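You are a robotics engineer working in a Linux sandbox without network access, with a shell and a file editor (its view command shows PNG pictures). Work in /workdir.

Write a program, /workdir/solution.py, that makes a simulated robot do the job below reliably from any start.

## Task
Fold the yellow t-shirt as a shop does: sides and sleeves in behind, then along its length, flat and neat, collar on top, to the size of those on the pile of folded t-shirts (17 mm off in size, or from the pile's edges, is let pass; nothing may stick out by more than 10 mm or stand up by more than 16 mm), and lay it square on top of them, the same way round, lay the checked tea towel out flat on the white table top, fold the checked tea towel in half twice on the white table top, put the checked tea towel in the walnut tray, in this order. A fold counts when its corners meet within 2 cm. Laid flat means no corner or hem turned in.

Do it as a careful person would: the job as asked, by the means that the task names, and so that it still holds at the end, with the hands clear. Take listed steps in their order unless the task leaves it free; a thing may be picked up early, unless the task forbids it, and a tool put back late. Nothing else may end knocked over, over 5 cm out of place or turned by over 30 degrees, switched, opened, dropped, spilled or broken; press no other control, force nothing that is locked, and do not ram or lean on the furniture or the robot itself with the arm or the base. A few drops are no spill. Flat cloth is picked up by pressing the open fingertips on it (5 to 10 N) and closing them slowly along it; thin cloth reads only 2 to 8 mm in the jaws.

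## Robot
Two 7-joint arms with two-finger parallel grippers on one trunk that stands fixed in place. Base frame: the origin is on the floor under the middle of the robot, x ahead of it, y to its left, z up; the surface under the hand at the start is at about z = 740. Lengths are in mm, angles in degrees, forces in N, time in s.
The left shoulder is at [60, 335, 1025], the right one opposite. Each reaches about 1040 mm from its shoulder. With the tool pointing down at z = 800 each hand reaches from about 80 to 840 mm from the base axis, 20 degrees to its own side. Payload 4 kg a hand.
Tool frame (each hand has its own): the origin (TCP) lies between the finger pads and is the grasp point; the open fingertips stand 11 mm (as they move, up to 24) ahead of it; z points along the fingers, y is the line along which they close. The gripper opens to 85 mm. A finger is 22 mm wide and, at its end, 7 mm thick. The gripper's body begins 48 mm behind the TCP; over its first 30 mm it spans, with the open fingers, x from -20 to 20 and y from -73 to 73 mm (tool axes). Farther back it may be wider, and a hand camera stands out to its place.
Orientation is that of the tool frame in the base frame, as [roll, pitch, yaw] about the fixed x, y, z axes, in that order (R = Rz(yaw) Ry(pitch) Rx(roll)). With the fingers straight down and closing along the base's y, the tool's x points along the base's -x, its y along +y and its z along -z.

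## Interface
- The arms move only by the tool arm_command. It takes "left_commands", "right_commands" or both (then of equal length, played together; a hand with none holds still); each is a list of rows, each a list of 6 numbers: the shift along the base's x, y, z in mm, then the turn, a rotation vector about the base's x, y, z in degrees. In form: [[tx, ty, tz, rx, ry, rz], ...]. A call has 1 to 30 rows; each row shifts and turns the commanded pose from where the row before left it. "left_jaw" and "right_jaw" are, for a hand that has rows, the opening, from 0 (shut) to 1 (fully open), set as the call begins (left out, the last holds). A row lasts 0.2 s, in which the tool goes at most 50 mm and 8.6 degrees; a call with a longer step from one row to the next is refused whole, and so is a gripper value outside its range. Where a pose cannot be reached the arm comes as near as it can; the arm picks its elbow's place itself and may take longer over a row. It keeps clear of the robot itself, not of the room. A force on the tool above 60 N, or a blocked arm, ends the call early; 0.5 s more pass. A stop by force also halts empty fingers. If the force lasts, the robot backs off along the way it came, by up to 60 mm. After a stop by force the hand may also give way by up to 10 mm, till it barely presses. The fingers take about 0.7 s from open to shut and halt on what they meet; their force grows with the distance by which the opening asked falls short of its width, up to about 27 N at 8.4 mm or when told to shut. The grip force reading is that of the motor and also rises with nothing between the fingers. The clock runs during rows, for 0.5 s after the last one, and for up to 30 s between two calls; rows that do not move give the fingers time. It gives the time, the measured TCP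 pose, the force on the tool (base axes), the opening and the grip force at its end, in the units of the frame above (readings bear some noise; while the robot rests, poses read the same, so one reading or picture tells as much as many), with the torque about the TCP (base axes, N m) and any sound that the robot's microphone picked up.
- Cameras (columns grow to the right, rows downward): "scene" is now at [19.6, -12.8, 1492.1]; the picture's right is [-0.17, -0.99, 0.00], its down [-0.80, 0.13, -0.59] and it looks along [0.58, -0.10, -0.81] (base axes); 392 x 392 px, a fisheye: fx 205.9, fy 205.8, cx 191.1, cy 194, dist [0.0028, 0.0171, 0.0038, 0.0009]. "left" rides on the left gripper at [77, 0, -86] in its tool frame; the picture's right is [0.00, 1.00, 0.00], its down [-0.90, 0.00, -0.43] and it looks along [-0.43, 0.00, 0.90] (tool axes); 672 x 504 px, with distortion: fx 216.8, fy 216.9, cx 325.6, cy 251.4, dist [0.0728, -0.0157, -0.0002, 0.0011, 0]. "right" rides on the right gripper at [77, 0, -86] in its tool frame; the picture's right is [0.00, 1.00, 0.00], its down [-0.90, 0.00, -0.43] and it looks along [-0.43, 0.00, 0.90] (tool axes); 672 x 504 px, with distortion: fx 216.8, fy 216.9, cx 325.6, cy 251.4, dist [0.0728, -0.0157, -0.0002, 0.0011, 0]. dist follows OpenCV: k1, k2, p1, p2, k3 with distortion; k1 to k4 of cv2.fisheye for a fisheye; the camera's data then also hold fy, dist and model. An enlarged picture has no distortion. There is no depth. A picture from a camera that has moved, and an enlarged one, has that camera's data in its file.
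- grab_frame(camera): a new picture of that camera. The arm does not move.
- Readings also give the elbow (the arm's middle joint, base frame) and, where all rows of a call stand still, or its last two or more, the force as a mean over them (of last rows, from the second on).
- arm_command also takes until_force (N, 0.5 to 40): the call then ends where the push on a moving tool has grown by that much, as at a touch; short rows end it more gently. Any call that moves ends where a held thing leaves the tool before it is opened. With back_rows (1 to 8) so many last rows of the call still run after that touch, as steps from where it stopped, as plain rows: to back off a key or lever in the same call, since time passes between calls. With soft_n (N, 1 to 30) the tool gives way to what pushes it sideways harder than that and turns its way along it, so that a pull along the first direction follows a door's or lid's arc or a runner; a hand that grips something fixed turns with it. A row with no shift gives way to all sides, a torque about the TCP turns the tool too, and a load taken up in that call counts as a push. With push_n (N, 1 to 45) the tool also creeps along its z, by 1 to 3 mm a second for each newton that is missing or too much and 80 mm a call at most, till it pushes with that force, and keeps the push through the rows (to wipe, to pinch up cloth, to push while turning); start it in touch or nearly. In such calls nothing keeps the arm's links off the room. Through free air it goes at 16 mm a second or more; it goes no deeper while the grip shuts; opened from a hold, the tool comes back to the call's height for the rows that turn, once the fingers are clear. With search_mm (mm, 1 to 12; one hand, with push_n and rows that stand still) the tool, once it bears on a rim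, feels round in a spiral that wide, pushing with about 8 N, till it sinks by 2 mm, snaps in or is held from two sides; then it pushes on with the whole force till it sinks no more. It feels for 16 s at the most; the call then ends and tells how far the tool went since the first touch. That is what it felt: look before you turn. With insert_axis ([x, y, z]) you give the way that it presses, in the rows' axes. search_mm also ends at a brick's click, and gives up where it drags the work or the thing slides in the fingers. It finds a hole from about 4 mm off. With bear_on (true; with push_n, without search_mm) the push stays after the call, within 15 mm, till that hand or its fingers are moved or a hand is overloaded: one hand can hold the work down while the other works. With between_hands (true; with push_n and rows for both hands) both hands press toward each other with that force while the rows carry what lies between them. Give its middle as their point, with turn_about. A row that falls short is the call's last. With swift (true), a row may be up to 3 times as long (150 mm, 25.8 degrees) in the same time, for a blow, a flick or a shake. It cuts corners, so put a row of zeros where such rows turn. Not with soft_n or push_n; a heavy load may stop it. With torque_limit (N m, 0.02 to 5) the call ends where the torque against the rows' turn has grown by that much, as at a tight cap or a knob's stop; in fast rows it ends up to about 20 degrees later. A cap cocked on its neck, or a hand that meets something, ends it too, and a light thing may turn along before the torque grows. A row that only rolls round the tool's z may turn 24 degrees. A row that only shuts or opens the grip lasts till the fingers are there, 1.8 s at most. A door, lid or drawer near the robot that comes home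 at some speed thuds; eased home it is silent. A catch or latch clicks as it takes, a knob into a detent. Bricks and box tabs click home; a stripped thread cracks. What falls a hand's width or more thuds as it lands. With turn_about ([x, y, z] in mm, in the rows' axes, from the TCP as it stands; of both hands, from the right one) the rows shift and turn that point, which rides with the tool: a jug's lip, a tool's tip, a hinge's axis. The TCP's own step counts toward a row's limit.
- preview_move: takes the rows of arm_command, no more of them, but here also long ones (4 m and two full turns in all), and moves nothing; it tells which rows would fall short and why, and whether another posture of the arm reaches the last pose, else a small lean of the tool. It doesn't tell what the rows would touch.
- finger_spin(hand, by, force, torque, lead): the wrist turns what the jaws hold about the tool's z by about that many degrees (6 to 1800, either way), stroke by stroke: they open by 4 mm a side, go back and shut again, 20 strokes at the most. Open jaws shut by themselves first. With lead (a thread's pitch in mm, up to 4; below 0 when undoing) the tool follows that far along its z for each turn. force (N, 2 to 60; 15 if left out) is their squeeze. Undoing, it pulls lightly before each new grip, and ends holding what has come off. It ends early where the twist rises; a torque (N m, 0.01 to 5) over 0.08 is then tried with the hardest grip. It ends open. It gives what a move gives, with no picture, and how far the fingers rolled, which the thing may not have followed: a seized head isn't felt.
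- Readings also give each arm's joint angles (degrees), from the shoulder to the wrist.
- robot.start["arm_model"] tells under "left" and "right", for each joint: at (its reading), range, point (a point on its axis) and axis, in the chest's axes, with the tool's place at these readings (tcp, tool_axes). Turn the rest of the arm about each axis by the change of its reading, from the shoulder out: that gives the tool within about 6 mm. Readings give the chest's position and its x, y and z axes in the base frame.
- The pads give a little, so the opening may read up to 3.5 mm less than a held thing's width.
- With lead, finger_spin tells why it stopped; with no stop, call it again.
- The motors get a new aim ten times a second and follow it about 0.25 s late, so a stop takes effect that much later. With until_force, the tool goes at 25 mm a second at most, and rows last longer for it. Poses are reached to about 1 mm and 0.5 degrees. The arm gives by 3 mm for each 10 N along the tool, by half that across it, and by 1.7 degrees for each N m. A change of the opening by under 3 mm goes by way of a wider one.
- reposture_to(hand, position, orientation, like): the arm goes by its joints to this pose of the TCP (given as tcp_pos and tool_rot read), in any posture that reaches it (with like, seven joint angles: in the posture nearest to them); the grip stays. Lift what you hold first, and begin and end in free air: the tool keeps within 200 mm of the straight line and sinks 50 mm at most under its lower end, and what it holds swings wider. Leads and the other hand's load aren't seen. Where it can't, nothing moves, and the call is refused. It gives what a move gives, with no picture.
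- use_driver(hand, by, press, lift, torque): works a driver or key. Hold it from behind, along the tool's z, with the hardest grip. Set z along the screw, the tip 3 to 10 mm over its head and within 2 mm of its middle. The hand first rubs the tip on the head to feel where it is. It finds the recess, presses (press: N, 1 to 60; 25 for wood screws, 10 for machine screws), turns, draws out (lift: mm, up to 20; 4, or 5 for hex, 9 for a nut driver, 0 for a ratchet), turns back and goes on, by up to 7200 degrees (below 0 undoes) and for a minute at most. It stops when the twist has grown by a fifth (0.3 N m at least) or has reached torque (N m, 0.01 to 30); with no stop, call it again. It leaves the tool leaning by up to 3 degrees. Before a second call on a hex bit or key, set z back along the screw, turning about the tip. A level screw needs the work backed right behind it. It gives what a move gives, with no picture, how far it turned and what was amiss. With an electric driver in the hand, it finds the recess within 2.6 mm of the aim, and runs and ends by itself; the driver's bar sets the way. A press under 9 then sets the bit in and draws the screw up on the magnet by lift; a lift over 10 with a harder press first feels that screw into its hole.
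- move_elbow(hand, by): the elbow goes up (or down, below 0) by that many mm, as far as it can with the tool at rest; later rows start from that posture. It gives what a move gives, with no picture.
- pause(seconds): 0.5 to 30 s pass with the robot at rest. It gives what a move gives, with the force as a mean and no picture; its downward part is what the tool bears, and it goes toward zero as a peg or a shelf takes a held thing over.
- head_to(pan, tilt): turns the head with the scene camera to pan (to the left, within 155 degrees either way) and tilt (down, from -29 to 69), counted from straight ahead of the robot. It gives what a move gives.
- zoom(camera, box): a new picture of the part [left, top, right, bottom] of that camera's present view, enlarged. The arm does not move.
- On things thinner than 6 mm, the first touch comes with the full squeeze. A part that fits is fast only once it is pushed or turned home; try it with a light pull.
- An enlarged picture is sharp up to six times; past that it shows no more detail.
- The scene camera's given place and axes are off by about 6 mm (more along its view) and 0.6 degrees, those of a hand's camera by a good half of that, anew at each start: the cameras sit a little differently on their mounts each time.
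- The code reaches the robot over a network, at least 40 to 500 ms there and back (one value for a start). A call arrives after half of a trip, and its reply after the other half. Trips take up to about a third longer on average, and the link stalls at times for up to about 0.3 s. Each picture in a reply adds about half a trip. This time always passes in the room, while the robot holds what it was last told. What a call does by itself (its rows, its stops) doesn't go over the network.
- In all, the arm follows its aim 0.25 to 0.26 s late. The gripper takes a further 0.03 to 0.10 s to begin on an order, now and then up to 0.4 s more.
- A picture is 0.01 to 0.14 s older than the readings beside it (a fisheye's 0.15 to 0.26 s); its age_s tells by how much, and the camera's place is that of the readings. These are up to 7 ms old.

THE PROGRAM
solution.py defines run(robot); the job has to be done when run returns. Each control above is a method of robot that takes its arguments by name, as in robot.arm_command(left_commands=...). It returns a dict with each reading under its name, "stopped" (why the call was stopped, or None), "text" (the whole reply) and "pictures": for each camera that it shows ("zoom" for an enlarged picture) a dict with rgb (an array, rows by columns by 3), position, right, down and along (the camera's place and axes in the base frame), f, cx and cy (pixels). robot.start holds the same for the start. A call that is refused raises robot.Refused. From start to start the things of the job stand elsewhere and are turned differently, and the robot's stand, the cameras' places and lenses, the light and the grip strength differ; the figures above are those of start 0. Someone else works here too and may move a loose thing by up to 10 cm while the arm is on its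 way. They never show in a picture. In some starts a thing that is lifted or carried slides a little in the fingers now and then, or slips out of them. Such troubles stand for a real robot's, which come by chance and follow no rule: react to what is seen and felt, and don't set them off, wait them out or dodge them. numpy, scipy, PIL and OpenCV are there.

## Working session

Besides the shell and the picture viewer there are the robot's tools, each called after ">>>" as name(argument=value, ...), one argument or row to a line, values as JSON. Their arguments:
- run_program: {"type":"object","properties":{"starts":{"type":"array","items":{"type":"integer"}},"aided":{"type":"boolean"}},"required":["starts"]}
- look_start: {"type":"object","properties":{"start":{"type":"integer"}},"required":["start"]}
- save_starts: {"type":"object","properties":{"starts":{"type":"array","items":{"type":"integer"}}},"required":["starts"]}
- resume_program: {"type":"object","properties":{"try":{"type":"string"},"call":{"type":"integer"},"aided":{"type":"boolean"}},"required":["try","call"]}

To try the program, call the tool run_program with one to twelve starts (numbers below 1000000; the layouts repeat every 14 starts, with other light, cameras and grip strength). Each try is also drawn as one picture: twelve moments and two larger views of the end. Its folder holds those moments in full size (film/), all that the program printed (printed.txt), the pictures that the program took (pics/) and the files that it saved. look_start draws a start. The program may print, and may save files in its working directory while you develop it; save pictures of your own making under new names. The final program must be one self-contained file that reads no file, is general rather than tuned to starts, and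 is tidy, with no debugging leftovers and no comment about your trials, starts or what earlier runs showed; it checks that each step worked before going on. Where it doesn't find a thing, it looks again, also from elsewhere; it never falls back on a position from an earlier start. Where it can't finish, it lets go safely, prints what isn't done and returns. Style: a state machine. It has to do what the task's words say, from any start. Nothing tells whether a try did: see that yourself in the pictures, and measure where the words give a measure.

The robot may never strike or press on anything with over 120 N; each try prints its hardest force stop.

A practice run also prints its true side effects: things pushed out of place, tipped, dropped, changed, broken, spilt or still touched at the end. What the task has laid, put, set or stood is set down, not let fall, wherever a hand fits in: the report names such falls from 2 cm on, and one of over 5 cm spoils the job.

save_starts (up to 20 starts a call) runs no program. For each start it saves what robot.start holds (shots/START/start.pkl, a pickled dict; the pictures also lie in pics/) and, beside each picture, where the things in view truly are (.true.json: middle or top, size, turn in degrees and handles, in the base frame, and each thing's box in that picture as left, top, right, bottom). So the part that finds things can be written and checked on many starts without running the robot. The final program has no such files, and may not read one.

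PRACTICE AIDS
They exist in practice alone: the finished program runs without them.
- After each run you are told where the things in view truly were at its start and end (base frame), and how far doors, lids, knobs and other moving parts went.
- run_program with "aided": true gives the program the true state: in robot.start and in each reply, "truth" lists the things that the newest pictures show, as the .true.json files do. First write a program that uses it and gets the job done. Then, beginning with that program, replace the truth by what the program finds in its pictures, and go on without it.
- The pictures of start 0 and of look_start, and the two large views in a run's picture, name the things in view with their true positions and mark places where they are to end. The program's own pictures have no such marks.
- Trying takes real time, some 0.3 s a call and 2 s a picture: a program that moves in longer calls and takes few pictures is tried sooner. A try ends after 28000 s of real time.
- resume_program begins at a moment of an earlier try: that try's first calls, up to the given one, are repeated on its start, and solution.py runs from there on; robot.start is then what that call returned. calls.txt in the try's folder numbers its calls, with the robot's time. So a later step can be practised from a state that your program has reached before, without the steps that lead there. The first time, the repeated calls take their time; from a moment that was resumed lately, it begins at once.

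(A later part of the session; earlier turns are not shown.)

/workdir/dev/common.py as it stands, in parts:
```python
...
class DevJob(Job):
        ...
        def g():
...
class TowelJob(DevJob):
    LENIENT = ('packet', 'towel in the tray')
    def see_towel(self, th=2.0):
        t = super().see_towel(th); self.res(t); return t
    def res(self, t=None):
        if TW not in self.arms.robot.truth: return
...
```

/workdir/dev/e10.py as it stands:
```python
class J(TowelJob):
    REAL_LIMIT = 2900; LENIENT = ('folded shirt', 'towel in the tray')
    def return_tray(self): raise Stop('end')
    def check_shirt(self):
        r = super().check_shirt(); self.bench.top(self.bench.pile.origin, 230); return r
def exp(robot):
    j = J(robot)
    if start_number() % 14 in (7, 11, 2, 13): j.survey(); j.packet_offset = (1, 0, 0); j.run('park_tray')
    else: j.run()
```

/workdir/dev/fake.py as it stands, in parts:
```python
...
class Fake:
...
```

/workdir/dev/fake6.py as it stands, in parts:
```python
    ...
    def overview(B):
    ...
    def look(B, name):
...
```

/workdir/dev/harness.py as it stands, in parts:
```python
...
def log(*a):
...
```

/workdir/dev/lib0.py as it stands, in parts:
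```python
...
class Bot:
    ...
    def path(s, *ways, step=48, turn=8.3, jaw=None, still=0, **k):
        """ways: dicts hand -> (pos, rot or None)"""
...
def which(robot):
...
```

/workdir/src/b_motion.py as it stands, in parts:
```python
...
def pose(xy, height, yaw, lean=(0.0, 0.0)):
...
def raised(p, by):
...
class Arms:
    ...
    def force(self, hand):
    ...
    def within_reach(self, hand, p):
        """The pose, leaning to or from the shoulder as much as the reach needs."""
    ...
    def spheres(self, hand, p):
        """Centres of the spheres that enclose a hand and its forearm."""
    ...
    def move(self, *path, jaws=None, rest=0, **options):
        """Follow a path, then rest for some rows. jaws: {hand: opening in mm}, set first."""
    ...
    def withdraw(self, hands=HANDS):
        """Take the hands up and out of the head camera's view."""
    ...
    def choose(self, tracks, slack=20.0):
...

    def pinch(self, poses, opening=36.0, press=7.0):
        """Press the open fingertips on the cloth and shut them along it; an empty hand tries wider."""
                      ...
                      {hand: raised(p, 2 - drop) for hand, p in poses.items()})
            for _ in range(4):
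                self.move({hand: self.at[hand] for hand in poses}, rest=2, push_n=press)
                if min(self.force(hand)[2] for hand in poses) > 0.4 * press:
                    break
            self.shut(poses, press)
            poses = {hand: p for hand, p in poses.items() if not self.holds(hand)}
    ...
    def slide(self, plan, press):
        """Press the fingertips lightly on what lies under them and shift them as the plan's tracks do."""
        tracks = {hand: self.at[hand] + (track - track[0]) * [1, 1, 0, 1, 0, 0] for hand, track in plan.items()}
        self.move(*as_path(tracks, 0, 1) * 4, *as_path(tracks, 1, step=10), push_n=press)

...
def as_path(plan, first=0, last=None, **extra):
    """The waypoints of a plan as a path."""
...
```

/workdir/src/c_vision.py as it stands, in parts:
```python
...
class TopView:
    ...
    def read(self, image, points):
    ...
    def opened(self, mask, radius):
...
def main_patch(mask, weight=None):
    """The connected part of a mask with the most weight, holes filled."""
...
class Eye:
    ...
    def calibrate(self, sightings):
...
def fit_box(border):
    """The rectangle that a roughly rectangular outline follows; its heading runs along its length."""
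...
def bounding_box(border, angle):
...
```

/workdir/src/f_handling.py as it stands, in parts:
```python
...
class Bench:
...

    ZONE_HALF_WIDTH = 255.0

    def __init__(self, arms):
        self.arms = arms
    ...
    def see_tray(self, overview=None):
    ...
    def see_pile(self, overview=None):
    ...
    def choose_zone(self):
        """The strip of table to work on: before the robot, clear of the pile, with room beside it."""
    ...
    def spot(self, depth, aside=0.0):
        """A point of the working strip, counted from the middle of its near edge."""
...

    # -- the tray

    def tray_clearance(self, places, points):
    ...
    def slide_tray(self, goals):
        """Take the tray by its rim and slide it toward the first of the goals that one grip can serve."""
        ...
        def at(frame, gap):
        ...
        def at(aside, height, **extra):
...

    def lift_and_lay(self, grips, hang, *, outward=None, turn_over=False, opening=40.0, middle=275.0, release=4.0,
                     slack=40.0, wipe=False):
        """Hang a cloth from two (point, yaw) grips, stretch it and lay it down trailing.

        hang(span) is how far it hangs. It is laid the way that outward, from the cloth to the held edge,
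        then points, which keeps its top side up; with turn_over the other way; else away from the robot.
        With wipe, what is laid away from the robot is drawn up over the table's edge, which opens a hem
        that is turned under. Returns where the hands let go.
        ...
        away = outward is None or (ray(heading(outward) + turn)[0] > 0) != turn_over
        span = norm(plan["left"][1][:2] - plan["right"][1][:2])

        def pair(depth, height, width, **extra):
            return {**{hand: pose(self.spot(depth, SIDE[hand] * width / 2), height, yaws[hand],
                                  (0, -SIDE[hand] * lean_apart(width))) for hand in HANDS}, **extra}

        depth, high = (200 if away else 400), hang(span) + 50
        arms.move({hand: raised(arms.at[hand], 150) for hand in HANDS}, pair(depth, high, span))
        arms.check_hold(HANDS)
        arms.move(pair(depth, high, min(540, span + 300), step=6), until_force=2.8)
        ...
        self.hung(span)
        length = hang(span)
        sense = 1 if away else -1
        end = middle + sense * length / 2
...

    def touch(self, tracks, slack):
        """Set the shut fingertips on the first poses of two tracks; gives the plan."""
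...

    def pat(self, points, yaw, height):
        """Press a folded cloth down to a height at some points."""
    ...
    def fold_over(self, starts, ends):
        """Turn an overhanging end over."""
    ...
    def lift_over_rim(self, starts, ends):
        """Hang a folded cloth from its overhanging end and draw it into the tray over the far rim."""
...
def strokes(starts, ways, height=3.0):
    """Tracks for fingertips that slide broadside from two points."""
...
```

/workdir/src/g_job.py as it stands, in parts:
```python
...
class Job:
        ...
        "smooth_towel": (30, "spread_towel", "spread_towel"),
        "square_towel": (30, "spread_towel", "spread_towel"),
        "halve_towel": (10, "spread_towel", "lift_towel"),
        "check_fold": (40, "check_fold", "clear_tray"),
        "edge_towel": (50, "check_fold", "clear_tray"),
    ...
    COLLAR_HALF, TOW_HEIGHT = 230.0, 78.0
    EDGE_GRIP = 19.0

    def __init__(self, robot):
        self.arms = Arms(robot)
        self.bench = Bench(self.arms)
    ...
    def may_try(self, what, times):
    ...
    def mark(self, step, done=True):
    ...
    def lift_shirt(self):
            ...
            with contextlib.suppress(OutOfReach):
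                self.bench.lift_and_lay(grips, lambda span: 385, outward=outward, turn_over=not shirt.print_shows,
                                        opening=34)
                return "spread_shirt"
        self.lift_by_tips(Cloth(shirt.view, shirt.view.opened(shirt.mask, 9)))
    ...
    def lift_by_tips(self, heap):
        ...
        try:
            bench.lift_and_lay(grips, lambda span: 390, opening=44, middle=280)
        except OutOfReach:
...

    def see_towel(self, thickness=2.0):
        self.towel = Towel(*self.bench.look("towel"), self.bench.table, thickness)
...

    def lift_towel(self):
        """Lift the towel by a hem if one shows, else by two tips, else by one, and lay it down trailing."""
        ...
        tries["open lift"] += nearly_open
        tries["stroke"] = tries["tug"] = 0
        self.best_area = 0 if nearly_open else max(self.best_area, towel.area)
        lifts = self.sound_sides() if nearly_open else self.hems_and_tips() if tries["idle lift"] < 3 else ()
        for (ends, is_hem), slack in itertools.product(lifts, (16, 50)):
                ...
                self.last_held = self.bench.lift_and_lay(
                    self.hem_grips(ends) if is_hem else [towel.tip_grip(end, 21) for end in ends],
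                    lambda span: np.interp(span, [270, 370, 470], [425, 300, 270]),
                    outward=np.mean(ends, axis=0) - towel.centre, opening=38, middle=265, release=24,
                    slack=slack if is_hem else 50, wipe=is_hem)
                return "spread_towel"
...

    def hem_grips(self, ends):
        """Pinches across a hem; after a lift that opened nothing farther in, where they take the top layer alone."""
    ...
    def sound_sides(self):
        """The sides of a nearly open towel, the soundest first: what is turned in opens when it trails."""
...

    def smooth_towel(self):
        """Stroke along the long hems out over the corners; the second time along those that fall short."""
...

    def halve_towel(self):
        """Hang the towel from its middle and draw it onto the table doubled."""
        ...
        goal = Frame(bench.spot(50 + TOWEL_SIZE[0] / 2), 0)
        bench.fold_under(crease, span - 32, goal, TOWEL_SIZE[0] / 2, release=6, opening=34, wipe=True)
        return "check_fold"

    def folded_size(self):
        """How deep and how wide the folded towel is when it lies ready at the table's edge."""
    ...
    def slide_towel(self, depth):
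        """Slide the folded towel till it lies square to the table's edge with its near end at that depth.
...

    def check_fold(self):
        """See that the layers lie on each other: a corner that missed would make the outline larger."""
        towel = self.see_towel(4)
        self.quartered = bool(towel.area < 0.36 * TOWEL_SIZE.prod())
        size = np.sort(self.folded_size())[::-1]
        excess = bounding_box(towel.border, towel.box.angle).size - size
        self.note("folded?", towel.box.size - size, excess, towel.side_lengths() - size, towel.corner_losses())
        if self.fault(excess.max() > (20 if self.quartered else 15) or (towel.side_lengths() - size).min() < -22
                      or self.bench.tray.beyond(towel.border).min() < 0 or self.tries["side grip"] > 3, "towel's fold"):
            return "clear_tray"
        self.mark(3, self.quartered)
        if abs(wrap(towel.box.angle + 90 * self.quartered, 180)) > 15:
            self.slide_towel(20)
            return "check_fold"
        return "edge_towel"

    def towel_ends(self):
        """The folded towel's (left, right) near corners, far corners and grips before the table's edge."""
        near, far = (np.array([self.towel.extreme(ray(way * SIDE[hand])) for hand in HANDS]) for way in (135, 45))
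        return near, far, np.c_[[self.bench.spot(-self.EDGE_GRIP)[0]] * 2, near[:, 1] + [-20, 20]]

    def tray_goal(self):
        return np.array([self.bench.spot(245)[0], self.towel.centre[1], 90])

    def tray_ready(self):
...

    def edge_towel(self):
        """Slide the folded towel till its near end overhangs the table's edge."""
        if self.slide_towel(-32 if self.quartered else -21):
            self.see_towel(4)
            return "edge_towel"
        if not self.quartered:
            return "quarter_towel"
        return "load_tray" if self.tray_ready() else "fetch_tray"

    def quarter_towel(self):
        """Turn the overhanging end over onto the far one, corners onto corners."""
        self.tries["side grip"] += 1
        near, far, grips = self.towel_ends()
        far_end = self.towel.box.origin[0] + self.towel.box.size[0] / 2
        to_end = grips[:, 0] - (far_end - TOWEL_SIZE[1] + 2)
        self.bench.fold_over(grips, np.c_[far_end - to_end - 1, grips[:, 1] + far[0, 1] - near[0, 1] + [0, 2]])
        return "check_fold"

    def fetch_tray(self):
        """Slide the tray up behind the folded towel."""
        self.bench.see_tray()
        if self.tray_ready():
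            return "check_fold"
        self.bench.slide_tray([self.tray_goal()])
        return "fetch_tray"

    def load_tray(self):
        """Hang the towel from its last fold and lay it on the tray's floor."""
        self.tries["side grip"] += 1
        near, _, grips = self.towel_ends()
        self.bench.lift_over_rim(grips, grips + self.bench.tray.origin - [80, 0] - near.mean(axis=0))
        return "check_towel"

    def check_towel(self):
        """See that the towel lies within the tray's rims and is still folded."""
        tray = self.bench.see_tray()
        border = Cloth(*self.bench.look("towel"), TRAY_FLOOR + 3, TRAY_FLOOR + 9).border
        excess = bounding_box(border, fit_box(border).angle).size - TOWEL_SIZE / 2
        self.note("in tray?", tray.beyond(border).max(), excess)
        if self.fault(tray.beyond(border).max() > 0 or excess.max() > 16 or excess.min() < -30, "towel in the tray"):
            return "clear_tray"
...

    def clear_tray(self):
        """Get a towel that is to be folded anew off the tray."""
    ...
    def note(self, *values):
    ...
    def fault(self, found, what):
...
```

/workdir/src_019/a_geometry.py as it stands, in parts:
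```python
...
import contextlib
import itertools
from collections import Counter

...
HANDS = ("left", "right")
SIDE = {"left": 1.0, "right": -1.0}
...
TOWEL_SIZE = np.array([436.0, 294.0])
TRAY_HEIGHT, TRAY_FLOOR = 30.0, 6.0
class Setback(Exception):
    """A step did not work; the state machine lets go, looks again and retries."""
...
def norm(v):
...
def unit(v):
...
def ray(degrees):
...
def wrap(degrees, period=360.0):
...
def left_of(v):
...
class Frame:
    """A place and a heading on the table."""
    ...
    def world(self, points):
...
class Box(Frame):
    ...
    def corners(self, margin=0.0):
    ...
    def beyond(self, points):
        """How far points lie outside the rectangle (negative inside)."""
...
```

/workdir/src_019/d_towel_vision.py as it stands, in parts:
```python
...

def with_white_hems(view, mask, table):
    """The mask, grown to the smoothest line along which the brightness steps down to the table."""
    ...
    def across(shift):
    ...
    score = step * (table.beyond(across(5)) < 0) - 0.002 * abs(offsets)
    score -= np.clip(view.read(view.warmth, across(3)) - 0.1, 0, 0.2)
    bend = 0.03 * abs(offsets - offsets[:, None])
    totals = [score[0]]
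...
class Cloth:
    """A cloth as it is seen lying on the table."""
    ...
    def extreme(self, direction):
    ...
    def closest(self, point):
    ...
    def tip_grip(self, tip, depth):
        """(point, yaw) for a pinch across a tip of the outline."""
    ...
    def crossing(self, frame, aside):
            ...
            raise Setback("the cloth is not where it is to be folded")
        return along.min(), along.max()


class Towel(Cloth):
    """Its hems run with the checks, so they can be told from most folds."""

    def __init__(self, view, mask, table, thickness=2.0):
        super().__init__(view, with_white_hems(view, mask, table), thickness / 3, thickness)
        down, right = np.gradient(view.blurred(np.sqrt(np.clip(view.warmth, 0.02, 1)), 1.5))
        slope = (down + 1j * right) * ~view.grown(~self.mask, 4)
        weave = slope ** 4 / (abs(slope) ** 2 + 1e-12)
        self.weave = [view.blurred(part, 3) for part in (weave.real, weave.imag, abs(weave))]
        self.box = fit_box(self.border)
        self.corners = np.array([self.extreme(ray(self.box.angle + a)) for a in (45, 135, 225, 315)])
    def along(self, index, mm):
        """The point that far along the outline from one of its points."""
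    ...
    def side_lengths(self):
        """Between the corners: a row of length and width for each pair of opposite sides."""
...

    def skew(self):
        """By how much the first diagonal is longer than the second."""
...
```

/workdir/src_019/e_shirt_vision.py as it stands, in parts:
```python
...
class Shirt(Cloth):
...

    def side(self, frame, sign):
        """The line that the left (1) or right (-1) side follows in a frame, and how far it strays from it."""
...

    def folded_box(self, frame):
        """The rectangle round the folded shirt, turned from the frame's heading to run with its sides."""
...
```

```bash
cd /workdir && cp -r src src_021 && python3 - <<'EOF'
def edit(p, *pairs):
    s = open(p).read()
    for a, b in pairs:
        assert s.count(a) == 1, (p, a)
        s = s.replace(a, b)
    open(p, 'w').write(s)
def between(p, a, b, new):
    s = open(p).read(); i = s.index(a); j = s.index(b, i); open(p, 'w').write(s[:i] + new + s[j:])
open('/tmp/ed.py', 'w').write('''
def edit(p, *pairs):
    s = open(p).read()
    for a, b in pairs:
        assert s.count(a) == 1, (p, a)
        s = s.replace(a, b)
    open(p, 'w').write(s)
def between(p, a, b, new):
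    s = open(p).read(); i = s.index(a); j = s.index(b, i); open(p, 'w').write(s[:i] + new + s[j:])
''')
edit('src/b_motion.py',
("""            for _ in range(4):
                self.move({hand: self.at[hand] for hand in poses}, rest=2, push_n=press)
                if min(self.force(hand)[2] for hand in poses) > 0.4 * press:
                    break
""", """            self.bear(poses, press)
"""),
("""    def pinch(self, poses""", '''    def bear(self, hands, press, **options):
        """Let fingertips that nearly touch sink till they press."""
        for _ in range(4):
            self.move({hand: self.at[hand] for hand in hands}, rest=2, push_n=press, **options)
            if min(self.force(hand)[2] for hand in hands) > 0.4 * press:
                break

    def pinch(self, poses'''),
("*as_path(tracks, 0, 1) * 4, *as_path", "*as_path(tracks, 0, 1) * 2, *as_path"))
between('src/e_shirt_vision.py', '    def side(self', '    def folded_box', '')
edit('src/d_towel_vision.py',
("""        return along.min(), along.max()
""", '''        return along.min(), along.max()

    def side(self, frame, sign, spare=(30, 55)):
        """The line that the left (1) or right (-1) side follows in a frame, and how far it strays from it."""
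        local = frame.local(self.border)
        low, high = local.min(axis=0), local.max(axis=0)
        local = local[(local[:, 0] > low[0] + spare[0]) & (local[:, 0] < high[0] - spare[1])]
        local = local[sign * (local[:, 1] - (low[1] + high[1]) / 2) > 0]
        if len(local) < 20:
            raise Setback("the cloth has lost its shape")
        line = np.polyfit(*local.T, 1)
        return line, abs(local[:, 1] - np.polyval(line, local[:, 0])).max()
'''))
s = open('src/d_towel_vision.py').read(); i = s.index('    def skew(self)')
open('src/d_towel_vision.py', 'w').write(s[:i] + '''    def side_lines(self):
        """The lines that the ends (0) and the sides (1) of the box follow, by (axis, sign)."""
        local = self.box.local(self.border)
        lines = {}
        for axis, sign in itertools.product((0, 1), (1, -1)):
            side = local[(sign * local[:, axis] > 0) & (abs(local[:, 1 - axis]) < 0.35 * self.box.size[1 - axis])]
            lines[axis, sign] = np.polyfit(side[:, 1 - axis], side[:, axis], 1)
        return lines

    def skew(self):
        """By how much the first diagonal is longer than the second, going by the sides and by the corners."""
        slant = sum(slope for slope, _ in self.side_lines().values())
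        by_sides = slant * TOWEL_SIZE.prod() / norm(TOWEL_SIZE)
        return 0.6 * by_sides - 0.4 * np.diff(norm(self.corners[:2] - self.corners[2:]))[0]

    def corner_losses(self):
        """How far the cloth falls short of each point at which two of its sides would meet."""
        local, lines = self.box.local(self.border), self.side_lines()
        losses = []
        for a, b in ((1, 1), (-1, 1), (-1, -1), (1, -1)):
            meet = np.linalg.solve([[1, -lines[0, a][0]], [-lines[1, b][0], 1]], [lines[0, a][1], lines[1, b][1]])
            losses.append(((meet - local) @ unit([a, b])).min())
        return np.array(losses)


''')
edit('src/f_handling.py',
("""    def lift_and_lay(self, grips, hang, *, outward=None, turn_over=False, opening=40.0, middle=275.0, release=4.0,
                     slack=40.0, wipe=False):
""", """    def lift_and_lay(self, grips, bed, *, outward=None, turn_over=False, opening=40.0, release=4.0, slack=40.0,
                     wipe=False):
"""),
("""        hang(span) is how far it hangs. It is laid the way that outward, from the cloth to the held edge,
        then points, which keeps its top side up; with turn_over the other way; else away from the robot.
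""", """        bed(span) gives how far it hangs, and the depth and side of the spot where its middle is to lie.
        It is laid the way that outward, from the cloth to the held edge, then points, which keeps its top
        side up; with turn_over the other way; else away from the robot.
"""),
("""        span = norm(plan["left"][1][:2] - plan["right"][1][:2])
""", """        span = norm(plan["left"][1][:2] - plan["right"][1][:2])
        length, middle, aside = bed(span)
"""),
("self.spot(depth, SIDE[hand] * width / 2), height", "self.spot(depth, aside + SIDE[hand] * width / 2), height"),
("""        depth, high = (200 if away else 400), hang(span) + 50
        arms.move({hand: raised(arms.at[hand], 150) for hand in HANDS}, pair(depth, high, span))
""", """        depth, high = (200 if away else 400), length + 50
        ease = 8 * unit(arms.at["right"][:2] - arms.at["left"][:2])
        arms.move({hand: arms.at[hand] + pose(SIDE[hand] * ease, 150, 0) for hand in HANDS}, pair(depth, high, span))
"""),
("        length = hang(span)\n", "        length, middle, aside = bed(span)\n"))
between('src/f_handling.py', '    def touch(self', '    def pat(self', '''    def touch(self, tracks, slack, **options):
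        """Press the shut fingertips on the first poses of two tracks; gives the plan."""
        plan = self.arms.choose(tracks, slack)
        self.arms.move(*({hand: raised(track[0], by) for hand, track in plan.items()} for by in (90, 14, 0)),
                       jaws=dict.fromkeys(HANDS, 0))
        self.arms.bear(HANDS, self.HOLD_DOWN, **options)
        return plan

    def stroke_out(self, tracks):
        """Stroke a cloth outward from two points, each hand in turn holding it down for the other."""
        arms = self.arms
        plan = self.touch(tracks, 30, bear_on=True)
        arms.slide({"left": plan["left"]}, self.GLIDE)
        start, end = plan["left"]
        arms.move({"left": raised(end, 28)}, {"left": raised(start, 28)}, {"left": start, "step": 15})
        arms.bear(["left"], self.HOLD_DOWN, bear_on=True)
        arms.slide({"right": plan["right"]}, self.GLIDE)
        arms.move({hand: raised(arms.at[hand], 90) for hand in HANDS})

    def tug(self, tracks):
        """Press on two points of a cloth and draw them along the table."""
        arms = self.arms
        arms.slide(self.touch(tracks, 60), 1.5 * self.GLIDE)
        arms.move({hand: raised(arms.at[hand], 90) for hand in HANDS})

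''')
edit('src/f_handling.py', ("    ZONE_HALF_WIDTH = 255.0\n", "    ZONE_HALF_WIDTH = 255.0\n    HOLD_DOWN, GLIDE = 6.0, 2.0\n"),
("""    # -- the tray
""", '''    def room(self, points):
        """How near the points come to the pile or the tray, and to which."""
        return min(((thing.beyond(points).min(), thing) for thing in (self.pile, self.tray)), key=lambda near: near[0])

    # -- the tray
'''))
G = 'src/g_job.py'
edit(G,
("""                self.bench.lift_and_lay(grips, lambda span: 385, outward=outward, turn_over=not shirt.print_shows,
                                        opening=34)
""", """                self.bench.lift_and_lay(grips, lambda span: (385, 275, 0), outward=outward,
                                        turn_over=not shirt.print_shows, opening=34)
"""),
("lambda span: 390, opening=44, middle=280)", "lambda span: (390, 280, 0), opening=44)"),
("""        "square_towel": (30,""", """        "shift_towel": (30, "spread_towel", "spread_towel"),
        "square_towel": (30,"""),
("""        "check_fold": (40,""", """        "smooth_crease": (10, "check_fold", "check_fold"),
        "check_fold": (40,"""),
("""                    lambda span: np.interp(span, [270, 370, 470], [425, 300, 270]),
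                    outward=np.mean(ends, axis=0) - towel.centre, opening=38, middle=265, release=24,
""", """                    functools.partial(self.towel_bed, is_hem),
                    outward=np.mean(ends, axis=0) - towel.centre, opening=38, release=24,
"""),
("[towel.tip_grip(end, 21) for end in ends]", "[towel.tip_grip(end, depth) for end in ends]"),
("""        lifts = self.sound_sides() if""", """        depth = 21 + 20 * min(tries["idle lift"], 2)
        lifts = self.sound_sides() if"""),
("""    def hem_grips(self""", '''    def towel_bed(self, by_hem, span):
        """How far the towel hangs from hands this far apart, and where it has room all round: depth, side."""
        length = np.interp(span, [270, 370, 470], [425, 300, 270])
        return length, min(265, length / 2 + (60 if by_hem else 120)), max(20 - self.bench.spot(0)[1], span / 2 - 142)

    def hem_grips(self'''),
("    EDGE_GRIP = 19.0\n", """    EDGE_GRIP = 19.0
    # for each round of strokes: the least part of the towel's area, the most that a side and a corner may lack
    WORTH_STROKING = ((0.865, 72, 30), (0.9, 55, 20), (0.92, 42, 17))
"""))
edit('src/a_geometry.py', ("import itertools\n", "import functools\nimport itertools\n"))
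between(G, '    def see_towel', '    def lift_towel', '''    def see_towel(self):
        self.towel = Towel(*self.bench.look("towel"), self.bench.table)
        return self.towel

    def see_folded_towel(self):
        view, mask = self.bench.look("towel")
        self.towel = Towel(view, sunlit(view, mask), self.bench.table, 4)
        return self.towel

    def lies_open(self, least_area, shortfall, corner_loss):
        towel = self.towel
        return (towel.area > least_area * TOWEL_SIZE.prod() and (TOWEL_SIZE - towel.side_lengths()).max() < shortfall
                and towel.corner_losses().max() < corner_loss)

    def needed_shift(self):
        """What takes the open towel wholly onto the table and leaves room for the hands round it."""
        overhang = self.bench.spot(0)[0] - self.towel.border[:, 0].min()
        room, thing = self.bench.room(self.towel.border)
        side = np.sign(self.towel.centre[1] - thing.origin[1])
        return np.array([(2 * overhang + 50) * (overhang > -8), side * (95 - room) * (room < 62)])

    def spread_towel(self):
        """Choose what the towel needs next to lie flat and square. Handling curls its corners, which is allowed for."""
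        towel = self.see_towel()
        curl, stroked = min(self.tries["open lift"], 7), self.tries["stroke"]
        flat = self.lies_open(0.938 - 0.002 * curl, 21 + 2 * curl, 13 + curl)
        self.mark(2, flat and self.lies_open(0.93, 28, 17) and self.bench.table.beyond(towel.border).max() < 0)
        if not self.lies_open(*self.WORTH_STROKING[0]):
            return "lift_towel"
        if self.needed_shift().any() and self.may_try("shift", 2):
            return "shift_towel"
        if not stroked or not flat and any(self.lies_open(*limits) for limits in self.WORTH_STROKING[stroked:]):
            return "smooth_towel"
        if flat and abs(towel.skew()) > 8 and self.may_try("square", 2):
            return "square_towel"
        return "halve_towel" if flat and abs(towel.skew()) < 17 else "lift_towel"

''')
edit(G, ('tries["stroke"] = tries["tug"] = 0', 'tries["stroke"] = tries["shift"] = tries["square"] = 0'))
between(G, '    def smooth_towel', '    def halve_towel', '''    def stroke_side(self, ends, lead_in, overrun, height=3.0):
        """Stroke along a side of the towel, from so far before its ends to so far beyond them."""
        out = unit(ends - ends[::-1])
        inward = left_of(out[1])
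        starts = np.array([self.towel.closest(point) for point in ends - lead_in * out]) + 13 * inward
        overruns = np.array([[min(overrun, self.bench.room(end)[0] - 55)] for end in ends])
        if overruns.min() > 0:
            with contextlib.suppress(OutOfReach):
                self.bench.stroke_out(strokes(starts, ends + overruns * out + 8 * inward - starts, height))
        if abs(out[0, 0]) > 0.5:
            self.arms.withdraw()

    def smooth_towel(self):
        """Stroke along the long hems out over the corners; after that along the hems that fall short."""
        towel = self.towel
        shortfalls = np.maximum(0, (0.985 * TOWEL_SIZE - towel.side_lengths()).ravel())
        for hem in (0, 2) if self.may_try("stroke", 1) else np.flatnonzero(shortfalls >= min(8, shortfalls.max())):
            self.note("stroke", hem)
            self.stroke_side(towel.corners[[hem, (hem + 1) % 4]], 50 if hem % 2 else 95, 20 + shortfalls[hem] / 2)
        return "spread_towel"

    def shift_towel(self):
        """Draw the open towel along the table by its leading corners."""
        towel, shift = self.towel, self.needed_shift()
        leading = towel.corners[np.argsort(towel.corners @ shift)[2:]]
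        self.bench.tug(strokes(leading + 0.2 * (towel.centre - leading), shift))
        return "spread_towel"

    def square_towel(self):
        """Draw one long hem of a skewed towel along itself."""
        towel = self.towel
        ends = min(towel.corners[:2], towel.corners[2:], key=lambda hem: norm(hem.mean(axis=0)))
        out = unit(ends - ends[::-1])
        self.bench.tug(strokes(ends - 40 * out + 14 * left_of(out[1]), 0.7 * towel.skew() * out[1]))
        return "spread_towel"

''')
edit(G, ("""release=6, opening=34, wipe=True)
        return "check_fold"
""", '''release=6, opening=self.HALVE_OPENING, wipe=True)
        return "smooth_crease"

    def smooth_crease(self):
        """Stroke out the ends of the crease, where they were pinched."""
        towel = self.see_folded_towel()
        self.stroke_side(np.array([towel.extreme(ray(way)) for way in (-45, 45)]), 52, 18, 7)
        return "check_fold"
'''),
("    EDGE_GRIP = 19.0\n", "    EDGE_GRIP = 19.0\n    HALVE_OPENING = 26\n"))
between(G, '    def check_fold', '    def tray_goal', '''    def check_fold(self):
        """See that the layers lie on each other: a corner that missed would make the outline larger."""
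        towel = self.see_folded_towel()
        self.quartered = bool(towel.area < 0.36 * TOWEL_SIZE.prod())
        size = np.sort(self.folded_size())[::-1]
        excess = bounding_box(towel.border, towel.box.angle).size - size
        self.note("folded?", towel.box.size - size, excess, towel.side_lengths() - size, towel.corner_losses())
        if self.fault(excess.max() > 18 or (towel.box.size - size).min() < -17
                      or self.bench.tray.beyond(towel.border).min() < 0 or self.tries["side grip"] > 3, "towel's fold"):
            return "clear_tray"
        self.mark(3, self.quartered)
        self.slide_towel(20 if abs(wrap(towel.box.angle + 90 * self.quartered, 180)) > 15 else self.overhang())
        return "edge_towel"

    def overhang(self):
        return -32 if self.quartered else -21

    def side_grips(self):
        """The points before the table's edge at which the folded towel is taken, left and right."""
        edge = Frame(self.bench.spot(-self.EDGE_GRIP), 0)
        return edge.world([[0, self.towel.side(edge, sign, (20, 20))[0][1] - 21 * sign] for sign in (1, -1)])

''')
between(G, '    def edge_towel', '    def clear_tray', '''    def edge_towel(self):
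        """Slide the folded towel till its near end overhangs the table's edge."""
        self.see_folded_towel()
        if self.slide_towel(self.overhang()):
            return "edge_towel" if self.visits["edge_towel"] % 8 else "check_fold"
        if not self.quartered:
            return "quarter_towel"
        return "load_tray" if self.tray_ready() else "fetch_tray"

    def quarter_towel(self):
        """Turn the overhanging end over onto the far one, corners onto corners."""
        self.tries["side grip"] += 1
        towel, grips = self.towel, self.side_grips()
        crease = towel.box.origin[0] + (towel.box.size[0] - TOWEL_SIZE[1]) / 2
        slant = towel.side(Frame((0, 0), 0), 1, (15, 15))[0][0] * TOWEL_SIZE[1]
        self.bench.fold_over(grips, np.c_[2 * crease + 1 - grips[:, 0], grips[:, 1] + slant - [2, 0]])
        return "check_fold"

    def fetch_tray(self):
        """Slide the tray up behind the folded towel."""
        self.bench.see_tray()
        if self.tray_ready():
            return "edge_towel"
        self.bench.slide_tray([self.tray_goal()])
        return "fetch_tray"

    def load_tray(self):
        """Hang the towel from its last fold and lay it on the tray's floor."""
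        self.tries["side grip"] += 1
        grips = self.side_grips()
        self.bench.lift_over_rim(grips, grips + self.bench.tray.origin - [62, 0] - grips.mean(axis=0))
        return "check_towel"

    def check_towel(self):
        """See that the towel lies within the tray's rims and is still folded."""
        tray = self.bench.see_tray()
        view, mask = self.bench.look("towel")
        border = Cloth(view, sunlit(view, mask), TRAY_FLOOR + 3, TRAY_FLOOR + 9).border
        excess = bounding_box(border, fit_box(border).angle).size - TOWEL_SIZE / 2
        self.note("in tray?", tray.beyond(border).max(), excess)
        if self.fault(tray.beyond(border).max() > 0 or excess.max() > 18 or excess.min() < -30, "towel in the tray"):
            return "clear_tray"
        self.mark(4)
        return "return_tray"

''')
edit('src/d_towel_vision.py', ("def with_white_hems", '''def sunlit(view, mask):
    """A flat towel's mask without the dull wood beside it."""
    return main_patch(view.opened(mask & (view.value > 0.55 * np.median(view.value[mask])), 3))


def with_white_hems'''),
("""        score -= np.clip(view.read(view.warmth, across(3)) - 0.1, 0, 0.2)
""".replace("        score", "    score"), """    score -= np.clip(view.read(view.warmth * (view.value > 0.55), across(3)) - 0.1, 0, 0.2)
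"""))
EOF
sed -i 's/sunlit/bright_part/' src/*.py
python3 - <<'EOF'
import sys; sys.path.insert(0, '/tmp'); from ed import *
edit('/workdir/dev/common.py', ("""    def see_towel(self, th=2.0):
        t = super().see_towel(th); self.res(t); return t
""", """    def see_towel(self):
        t = super().see_towel(); self.res(t); return t
    def see_folded_towel(self):
        t = super().see_folded_towel(); self.res(t); return t
"""))
EOF
cat dev/e11.py; ./build.sh dev/common.py dev/e10.py && python3 dev/fake6.py 11 -4 2>&1 | cut -c1-500 | tail; grep -h "NOTE in tray" runs/021*/log.txt
```

```text
class J(TowelJob):
    LENIENT = ('packet', 'towel in the tray', 'towel fold'); REAL_LIMIT = 1200
    def quick(self):
        b = self.bench; b.state = 'q'; self.arms.withdraw(); b.calibrate(); v = b.overview(); b.pile_height = 42
        self.tray_home = b.see_tray(v); self.pile_home = b.see_pile(v); b.choose_zone()
    def check_towel(self):
        r = super().check_towel(); self.bench.top(self.bench.tray.origin, 170); raise Stop("end")
    def spread_towel(self): raise Stop('spread')
    def towel_lifts(self, t, nearly):
        return [(min((t.corners[[s, (s + 1) % 4]] for s in range(4)), key=lambda e: e[:, 0].sum()), True)]
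    def peek(self): self.bench.state = 'spread_towel'; self.see_towel()
def exp(robot):
    j = J(robot); j.quick(); j.peek()
    j.lift_towel(); j.peek(); j.smooth_towel(); j.peek()
    if not j.lies_open(j.towel, 0.95, 20, 11): j.smooth_towel(); j.peek()
    j.run('halve_towel'); j.towel_in_tray()
2173 solution.py
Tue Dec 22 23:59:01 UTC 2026
Not done: fold the t-shirt and lay it on the pile; put the pile back in its place
11 sim 288 cpu 6
survey park_tray spread_towel lift_towel spread_towel shift_towel spread_towel shift_towel spread_towel smooth_towel spread_towel halve_towel smooth_crease check_fold edge_towel edge_towel quarter_towel check_fold edge_towel fetch_tray fetch_tray edge_towel load_tray check_towel return_tray return_tray 
Not done: fold the t-shirt and lay it on the pile; put the pile back in its place
4 sim 585 cpu 16
survey park_tray park_tray spread_towel lift_towel spread_towel smooth_towel spread_towel halve_towel smooth_crease check_fold edge_towel edge_towel quarter_towel check_fold edge_towel fetch_tray fetch_tray edge_towel load_tray check_towel clear_tray clear_tray park_tray park_tray park_tray park_tray park_tray spread_towel lift_towel spread_towel shift_towel spread_towel shift_towel spread_towel smooth_towel spread_towel halve_towel smooth_crease check_fold edge_towel edge_towel quarter_towel ch
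NOTE in tray? -10 [6, 2]
NOTE in tray? -3 [40, 5]
NOTE in tray? -9 [3, -2]
```

```bash
cd /workdir && python3 - <<'EOF'
import sys; sys.path.insert(0, '/tmp'); from ed import *
edit('src/g_job.py', ("[62, 0]", "[68, 0]"),
("""            return "edge_towel" if self.visits["edge_towel"] % 8 else "check_fold"
""", """            return "edge_towel" if self.may_try("slide", 8) else "clear_tray"
        del self.tries["slide"]
"""))
EOF
cat > dev/e11.py <<'EOF'
class J(TowelJob):
    LENIENT = ('towel in the tray', "towel's fold"); REAL_LIMIT = 1200
    def quick(self):
        b = self.bench; b.state = 'q'; self.arms.withdraw(); b.calibrate(); v = b.overview(); b.pile_height = 42
        self.tray_home = b.see_tray(v); self.pile_home = b.see_pile(v); b.choose_zone()
    def peek(self): self.bench.state = 'spread_towel'; self.see_towel()
def exp(robot):
    j = J(robot); j.quick(); j.peek(); j.smooth_towel(); j.peek(); j.halve_towel(); j.smooth_crease(); j.see_folded_towel()
EOF
cat > dev/lg.sh <<'EOF'
#!/bin/bash
# lg.sh rundir fromPIC toPIC
awk "/PIC $2 /,/PIC $3 /" $1/log.txt | grep -v "preview\|T checke\|T yellow\|stops so far" | sed 's/ q\[.*//; s/real [0-9.]* ([0-9]*)//; s/arm_command//' | paste -sd' ' | sed 's/  */ /g; s/, /,/g; s/ \([0-9]\+\) sim/\n\1/g' | cut -c1-${4:-190}
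EOF
chmod +x dev/lg.sh; ./build.sh dev/common.py dev/e11.py
```

```text
2173 solution.py
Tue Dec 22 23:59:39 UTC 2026
```

>>> resume_program(
  try="011_start67",
  call=111,
  aided=true,
)

```text
start 67: the program ran to its end; ended at 211 s after 28 calls; force stops 0; side effects: checked towel is still touched; picture: runs/022_start67/film.png
truly, at the start (base frame, mm): yellow t-shirt middle [773.0, 509.0, 773.0], its own corners (two of the hem, then the upper outer ends) [[725.0, 428.0, 742.0], [695.0, 602.0, 745.0], [765.0, 577.0, 741.0], [777.0, 488.0, 741.0]], the middle of its top edge [787.0, 575.0, 742.0], 18% lying open; checked tea towel middle [486.0, 433.0, 760.0], its own corners [[441.0, 463.0, 741.0], [382.0, 403.0, 765.0], [561.0, 391.0, 741.0], [590.0, 528.0, 741.0]], 23% lying open; white table top top [699.0, 110.0, 740.0], turned 90.0 degrees; linen tray top [739.0, -219.0, 746.0], turned 90.0 degrees; folded blue t-shirt middle [475.0, -215.0, 771.0], turned 2.0 degrees; folded green t-shirt middle [481.0, -204.0, 750.0], turned 0.0 degrees
truly, at the end (base frame, mm): yellow t-shirt middle [773.0, 509.0, 773.0], its own corners (two of the hem, then the upper outer ends) [[725.0, 428.0, 742.0], [695.0, 602.0, 745.0], [765.0, 577.0, 741.0], [777.0, 488.0, 741.0]], the middle of its top edge [787.0, 575.0, 742.0], 18% lying open; checked tea towel middle [594.0, 199.0, 741.0], its own corners [[390.0, 41.0, 746.0], [367.0, 335.0, 745.0], [802.0, 358.0, 746.0], [820.0, 63.0, 745.0]], 98% lying open; linen tray top [739.0, -219.0, 746.0], turned 90.0 degrees
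left hand): the arm was blocked (arm near the other arm); the commanded pose is now the measured one
```

```bash
cd /workdir; dev/lg.sh runs/022_start67 1 2 260; grep -A3 "blocked" runs/022_start67/log.txt | head -8
```

```text
PIC 1 call 19 RES spread_ p1 c19 0.99 top 7 sides [2,2,1,-4] z [6,5,6,5] D -11 vis 97 [-6,0,-11,-5] [-1,-1,1,-2] D -13 STATE smooth_towel call
19 196.6 real 38 NOTE stroke 0 right hand would fall short: row 7 (row 7: the arm would meet the other arm; short by 20.0 mm and 2.0 degrees; another posture of the arm reaches the last pose)
25 206.0 rows 21 {'left_jaw': 0.0,'right_jaw': 0.0} l [702.9,328.3,769.6] F[0.1,0.0,-0.6] w0.0 g21 r [463.2,316.4,771.0] F[-0.4,0.2,0.2] w0.0 g24
26 207.2 rows 3 {'push_n': 6.0,'bear_on': True} l [703.2,328.4,765.3] F[-0.2,-0.2,2.8] w0.0 g22 r [463.8,318.8,766.9] F[0.3,-0.4,2.2] w0.0 g24
27 208.4 rows 3 {'push_n': 6.0,'bear_on': True} l [703.2,328.4,765.2] F[-0.9,-0.2,5.7] w0.0 g21 r [463.8,319.2,766.9] F[0.0,-1.3,5.6] w0.0 g24
28 211.0 rows 14 {'push_n': 2.0} stopped in row 10 (left hand): the arm was blocked (arm near the other arm); the commanded pose is now the measured one l [765.0,335.1,765.8] F[-0.3,-0.4,1.3] w0.0 g21 !! the left forearm leant on something,up to 26 N SETBACK s
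28 arm_command real 9.3 (74) sim 211.0 rows 14 {'push_n': 2.0} stopped in row 10 (left hand): the arm was blocked (arm near the other arm); the commanded pose is now the measured one
      l [765.0, 335.1, 765.8] F[-0.3, -0.4, 1.3] w0.0 g21 q[3, 72, 14, 33, -14, 76, -91]
     !! the left forearm leant on something, up to 26 N
     !! stops so far: 1
SETBACK smooth_towel stopped in row 10 (left hand): the arm was blocked (arm near the other arm); the commanded pose is now the measured one
Traceback (most recent call last):
  File "solution.py", line 2146, in run
    try: exp(robot)
```

```bash
cd /workdir && grep -A2 "^27 arm" runs/022_start67/log.txt; python3 - <<'EOF'
import sys; sys.path.insert(0, '/tmp'); from ed import *
edit('src/f_handling.py', ("""        plan = self.touch(tracks, 30, bear_on=True)
        arms.slide({"left": plan["left"]}, self.GLIDE)
        start, end = plan["left"]
        arms.move({"left": raised(end, 28)}, {"left": raised(start, 28)}, {"left": start, "step": 15})
        arms.bear(["left"], self.HOLD_DOWN, bear_on=True)
        arms.slide({"right": plan["right"]}, self.GLIDE)
""", """        plan = self.touch([np.array(tracks[0])[[0, 1, 0]], np.array(tracks[1])[[0, 0, 1]]], 30, bear_on=True)
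        first, second = plan
        start, end, _ = plan[first]
        arms.slide({first: plan[first][:2]}, self.GLIDE)
        arms.move({first: raised(end, 28)}, {first: raised(start, 28)}, {first: start, "step": 15})
        arms.bear([first], self.HOLD_DOWN, bear_on=True)
        arms.slide({second: plan[second][1:]}, self.GLIDE)
"""))
EOF
./build.sh dev/common.py dev/e11.py; cat > /tmp/sk.py <<'EOF'
import sys, os, time, types, numpy as np
sys.path.insert(0, '/workdir/dev'); sys.path.insert(0, '/tmp'); from fake import Fake; from far import g, load
Box = g['Box']; D = g['DevBench']; D.held = D.top = D.dump = lambda *a: None; r = g['rnd']; R = g['SPHERE_RADII']
out = []; fw = g['Arms'].first_workable
def first(s, plans):
    out.append('%.0f/%d' % (min([c for c, _ in plans] or [-1]), len(plans))); p = fw(s, plans)
    S = [np.array([s.spheres(h, s.within_reach(h, q)) for q in t]) for h, t in p.items()]
    gap = (np.linalg.norm(S[0][:, :, None] - S[1][:, None], axis=-1) - R[:, None] - R).min(axis=(1, 2))
    out.append(str({h[0]: r(t[0][[0,1,3,4,5]]) for h, t in p.items()}).replace(' ', '') + str(r(gap))); return p
g['Arms'].first_workable = first
j = g['Job'](g['Spy'](Fake(67))); b = j.bench; b.table = Box((697, 0), 0, (690, 1190)); b.state = 'x'; b.pile = b.tray = Box((500, -900), 0, (10, 10))
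def towel(c, a, size):
    box = Box(c, a, size); t = g['Towel'].__new__(g['Towel']); t.box = box; t.corners = box.corners(); t.border = g['resample'](t.corners, 2); t.centre = box.origin; return t
for x, y, a in ((594, 199, 4), (615, 148, 0), (615, 148, -8), (615, 148, 8), (615, 98, 0), (615, 20, 0), (560, 220, 90), (560, 170, 90), (560, 80, 90)):
    j.towel = t = towel((x, y), a, (436, 294)); print(x, y, a)
    for hem in range(4):
        out.clear(); j.arms.withdraw(); j.stroke_side(t.corners[[hem, (hem + 1) % 4]], 50 if hem % 2 else 95, 22)
        if (hem % 2 == 0) == (a < 45): print('   ', hem, *out)
EOF
python3 /tmp/sk.py
```

```text
27 arm_command real 3.9 (65) sim 208.4 rows 3 {'push_n': 6.0, 'bear_on': True} 
      l [703.2, 328.4, 765.2] F[-0.9, -0.2, 5.7] w0.0 g21 q[6, 61, 14, 59, -14, 61, -88]
      r [463.8, 319.2, 766.9] F[0.0, -1.3, 5.6] w0.0 g24 q[50, 74, -23, 32, 17, 65, 29]
2174 solution.py
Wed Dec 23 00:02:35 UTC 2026
594 199 4
    0 43/553 {'l':[708,341,-84,0,0],'r':[461,324,92,0,13]}[36, 22, 95]
    2 37/863 {'r':[480,57,96,0,0],'l':[727,74,-88,0,-12]}[47, 102, 65]
615 148 0
    0 51/293 {'l':[739,282,-88,0,0],'r':[491,282,88,1,25]}[82, 72, 112]
    2 50/996 {'l':[491,14,-88,0,0],'r':[739,14,88,1,22]}[82, 92, 78]
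615 148 -8
    0 57/418 {'l':[756,263,-96,0,0],'r':[511,298,80,5,25]}[51, 38, 68]
    2 30/971 {'l':[474,33,-96,0,0],'r':[719,-2,80,2,9]}[62, 96, 73]
615 148 8
    0 36/378 {'l':[719,298,-80,0,0],'r':[474,263,96,-1,12]}[42, 33, 90]
    2 45/808 {'r':[511,-2,100,0,0],'l':[756,33,-69,5,-12]}[58, 86, 50]
615 98 0
    0 44/502 {'l':[739,232,-88,0,0],'r':[491,232,88,1,12]}[21, 17, 57]
    2 45/988 {'l':[491,-36,-88,0,0],'r':[739,-36,88,1,14]}[41, 74, 61]
615 20 0
    0 37/696 {'l':[739,154,-88,0,0],'r':[491,154,88,1,12]}[31, 45, 67]
    2 46/704 {'l':[491,-114,-88,1,-12],'r':[739,-114,88,0,2]}[45, 77, 58]
560 220 90
    1 32/673 {'l':[463,15,-86,0,0],'r':[657,15,86,1,12]}[41, 77, 58]
    3 51/600 {'l':[657,425,94,0,0],'r':[463,425,86,2,30]}[63, 71, 102]
560 170 90
    1 30/591 {'l':[463,-35,-86,1,-12],'r':[657,-35,86,0,0]}[51, 86, 70]
    3 37/962 {'l':[657,375,-86,0,0],'r':[463,375,86,1,21]}[59, 49, 79]
560 80 90
    1 30/804 {'l':[463,-125,-86,1,-12],'r':[657,-125,86,0,0]}[45, 81, 52]
    3 37/681 {'l':[657,285,-86,0,0],'r':[463,285,86,1,12]}[32, 31, 69]
```

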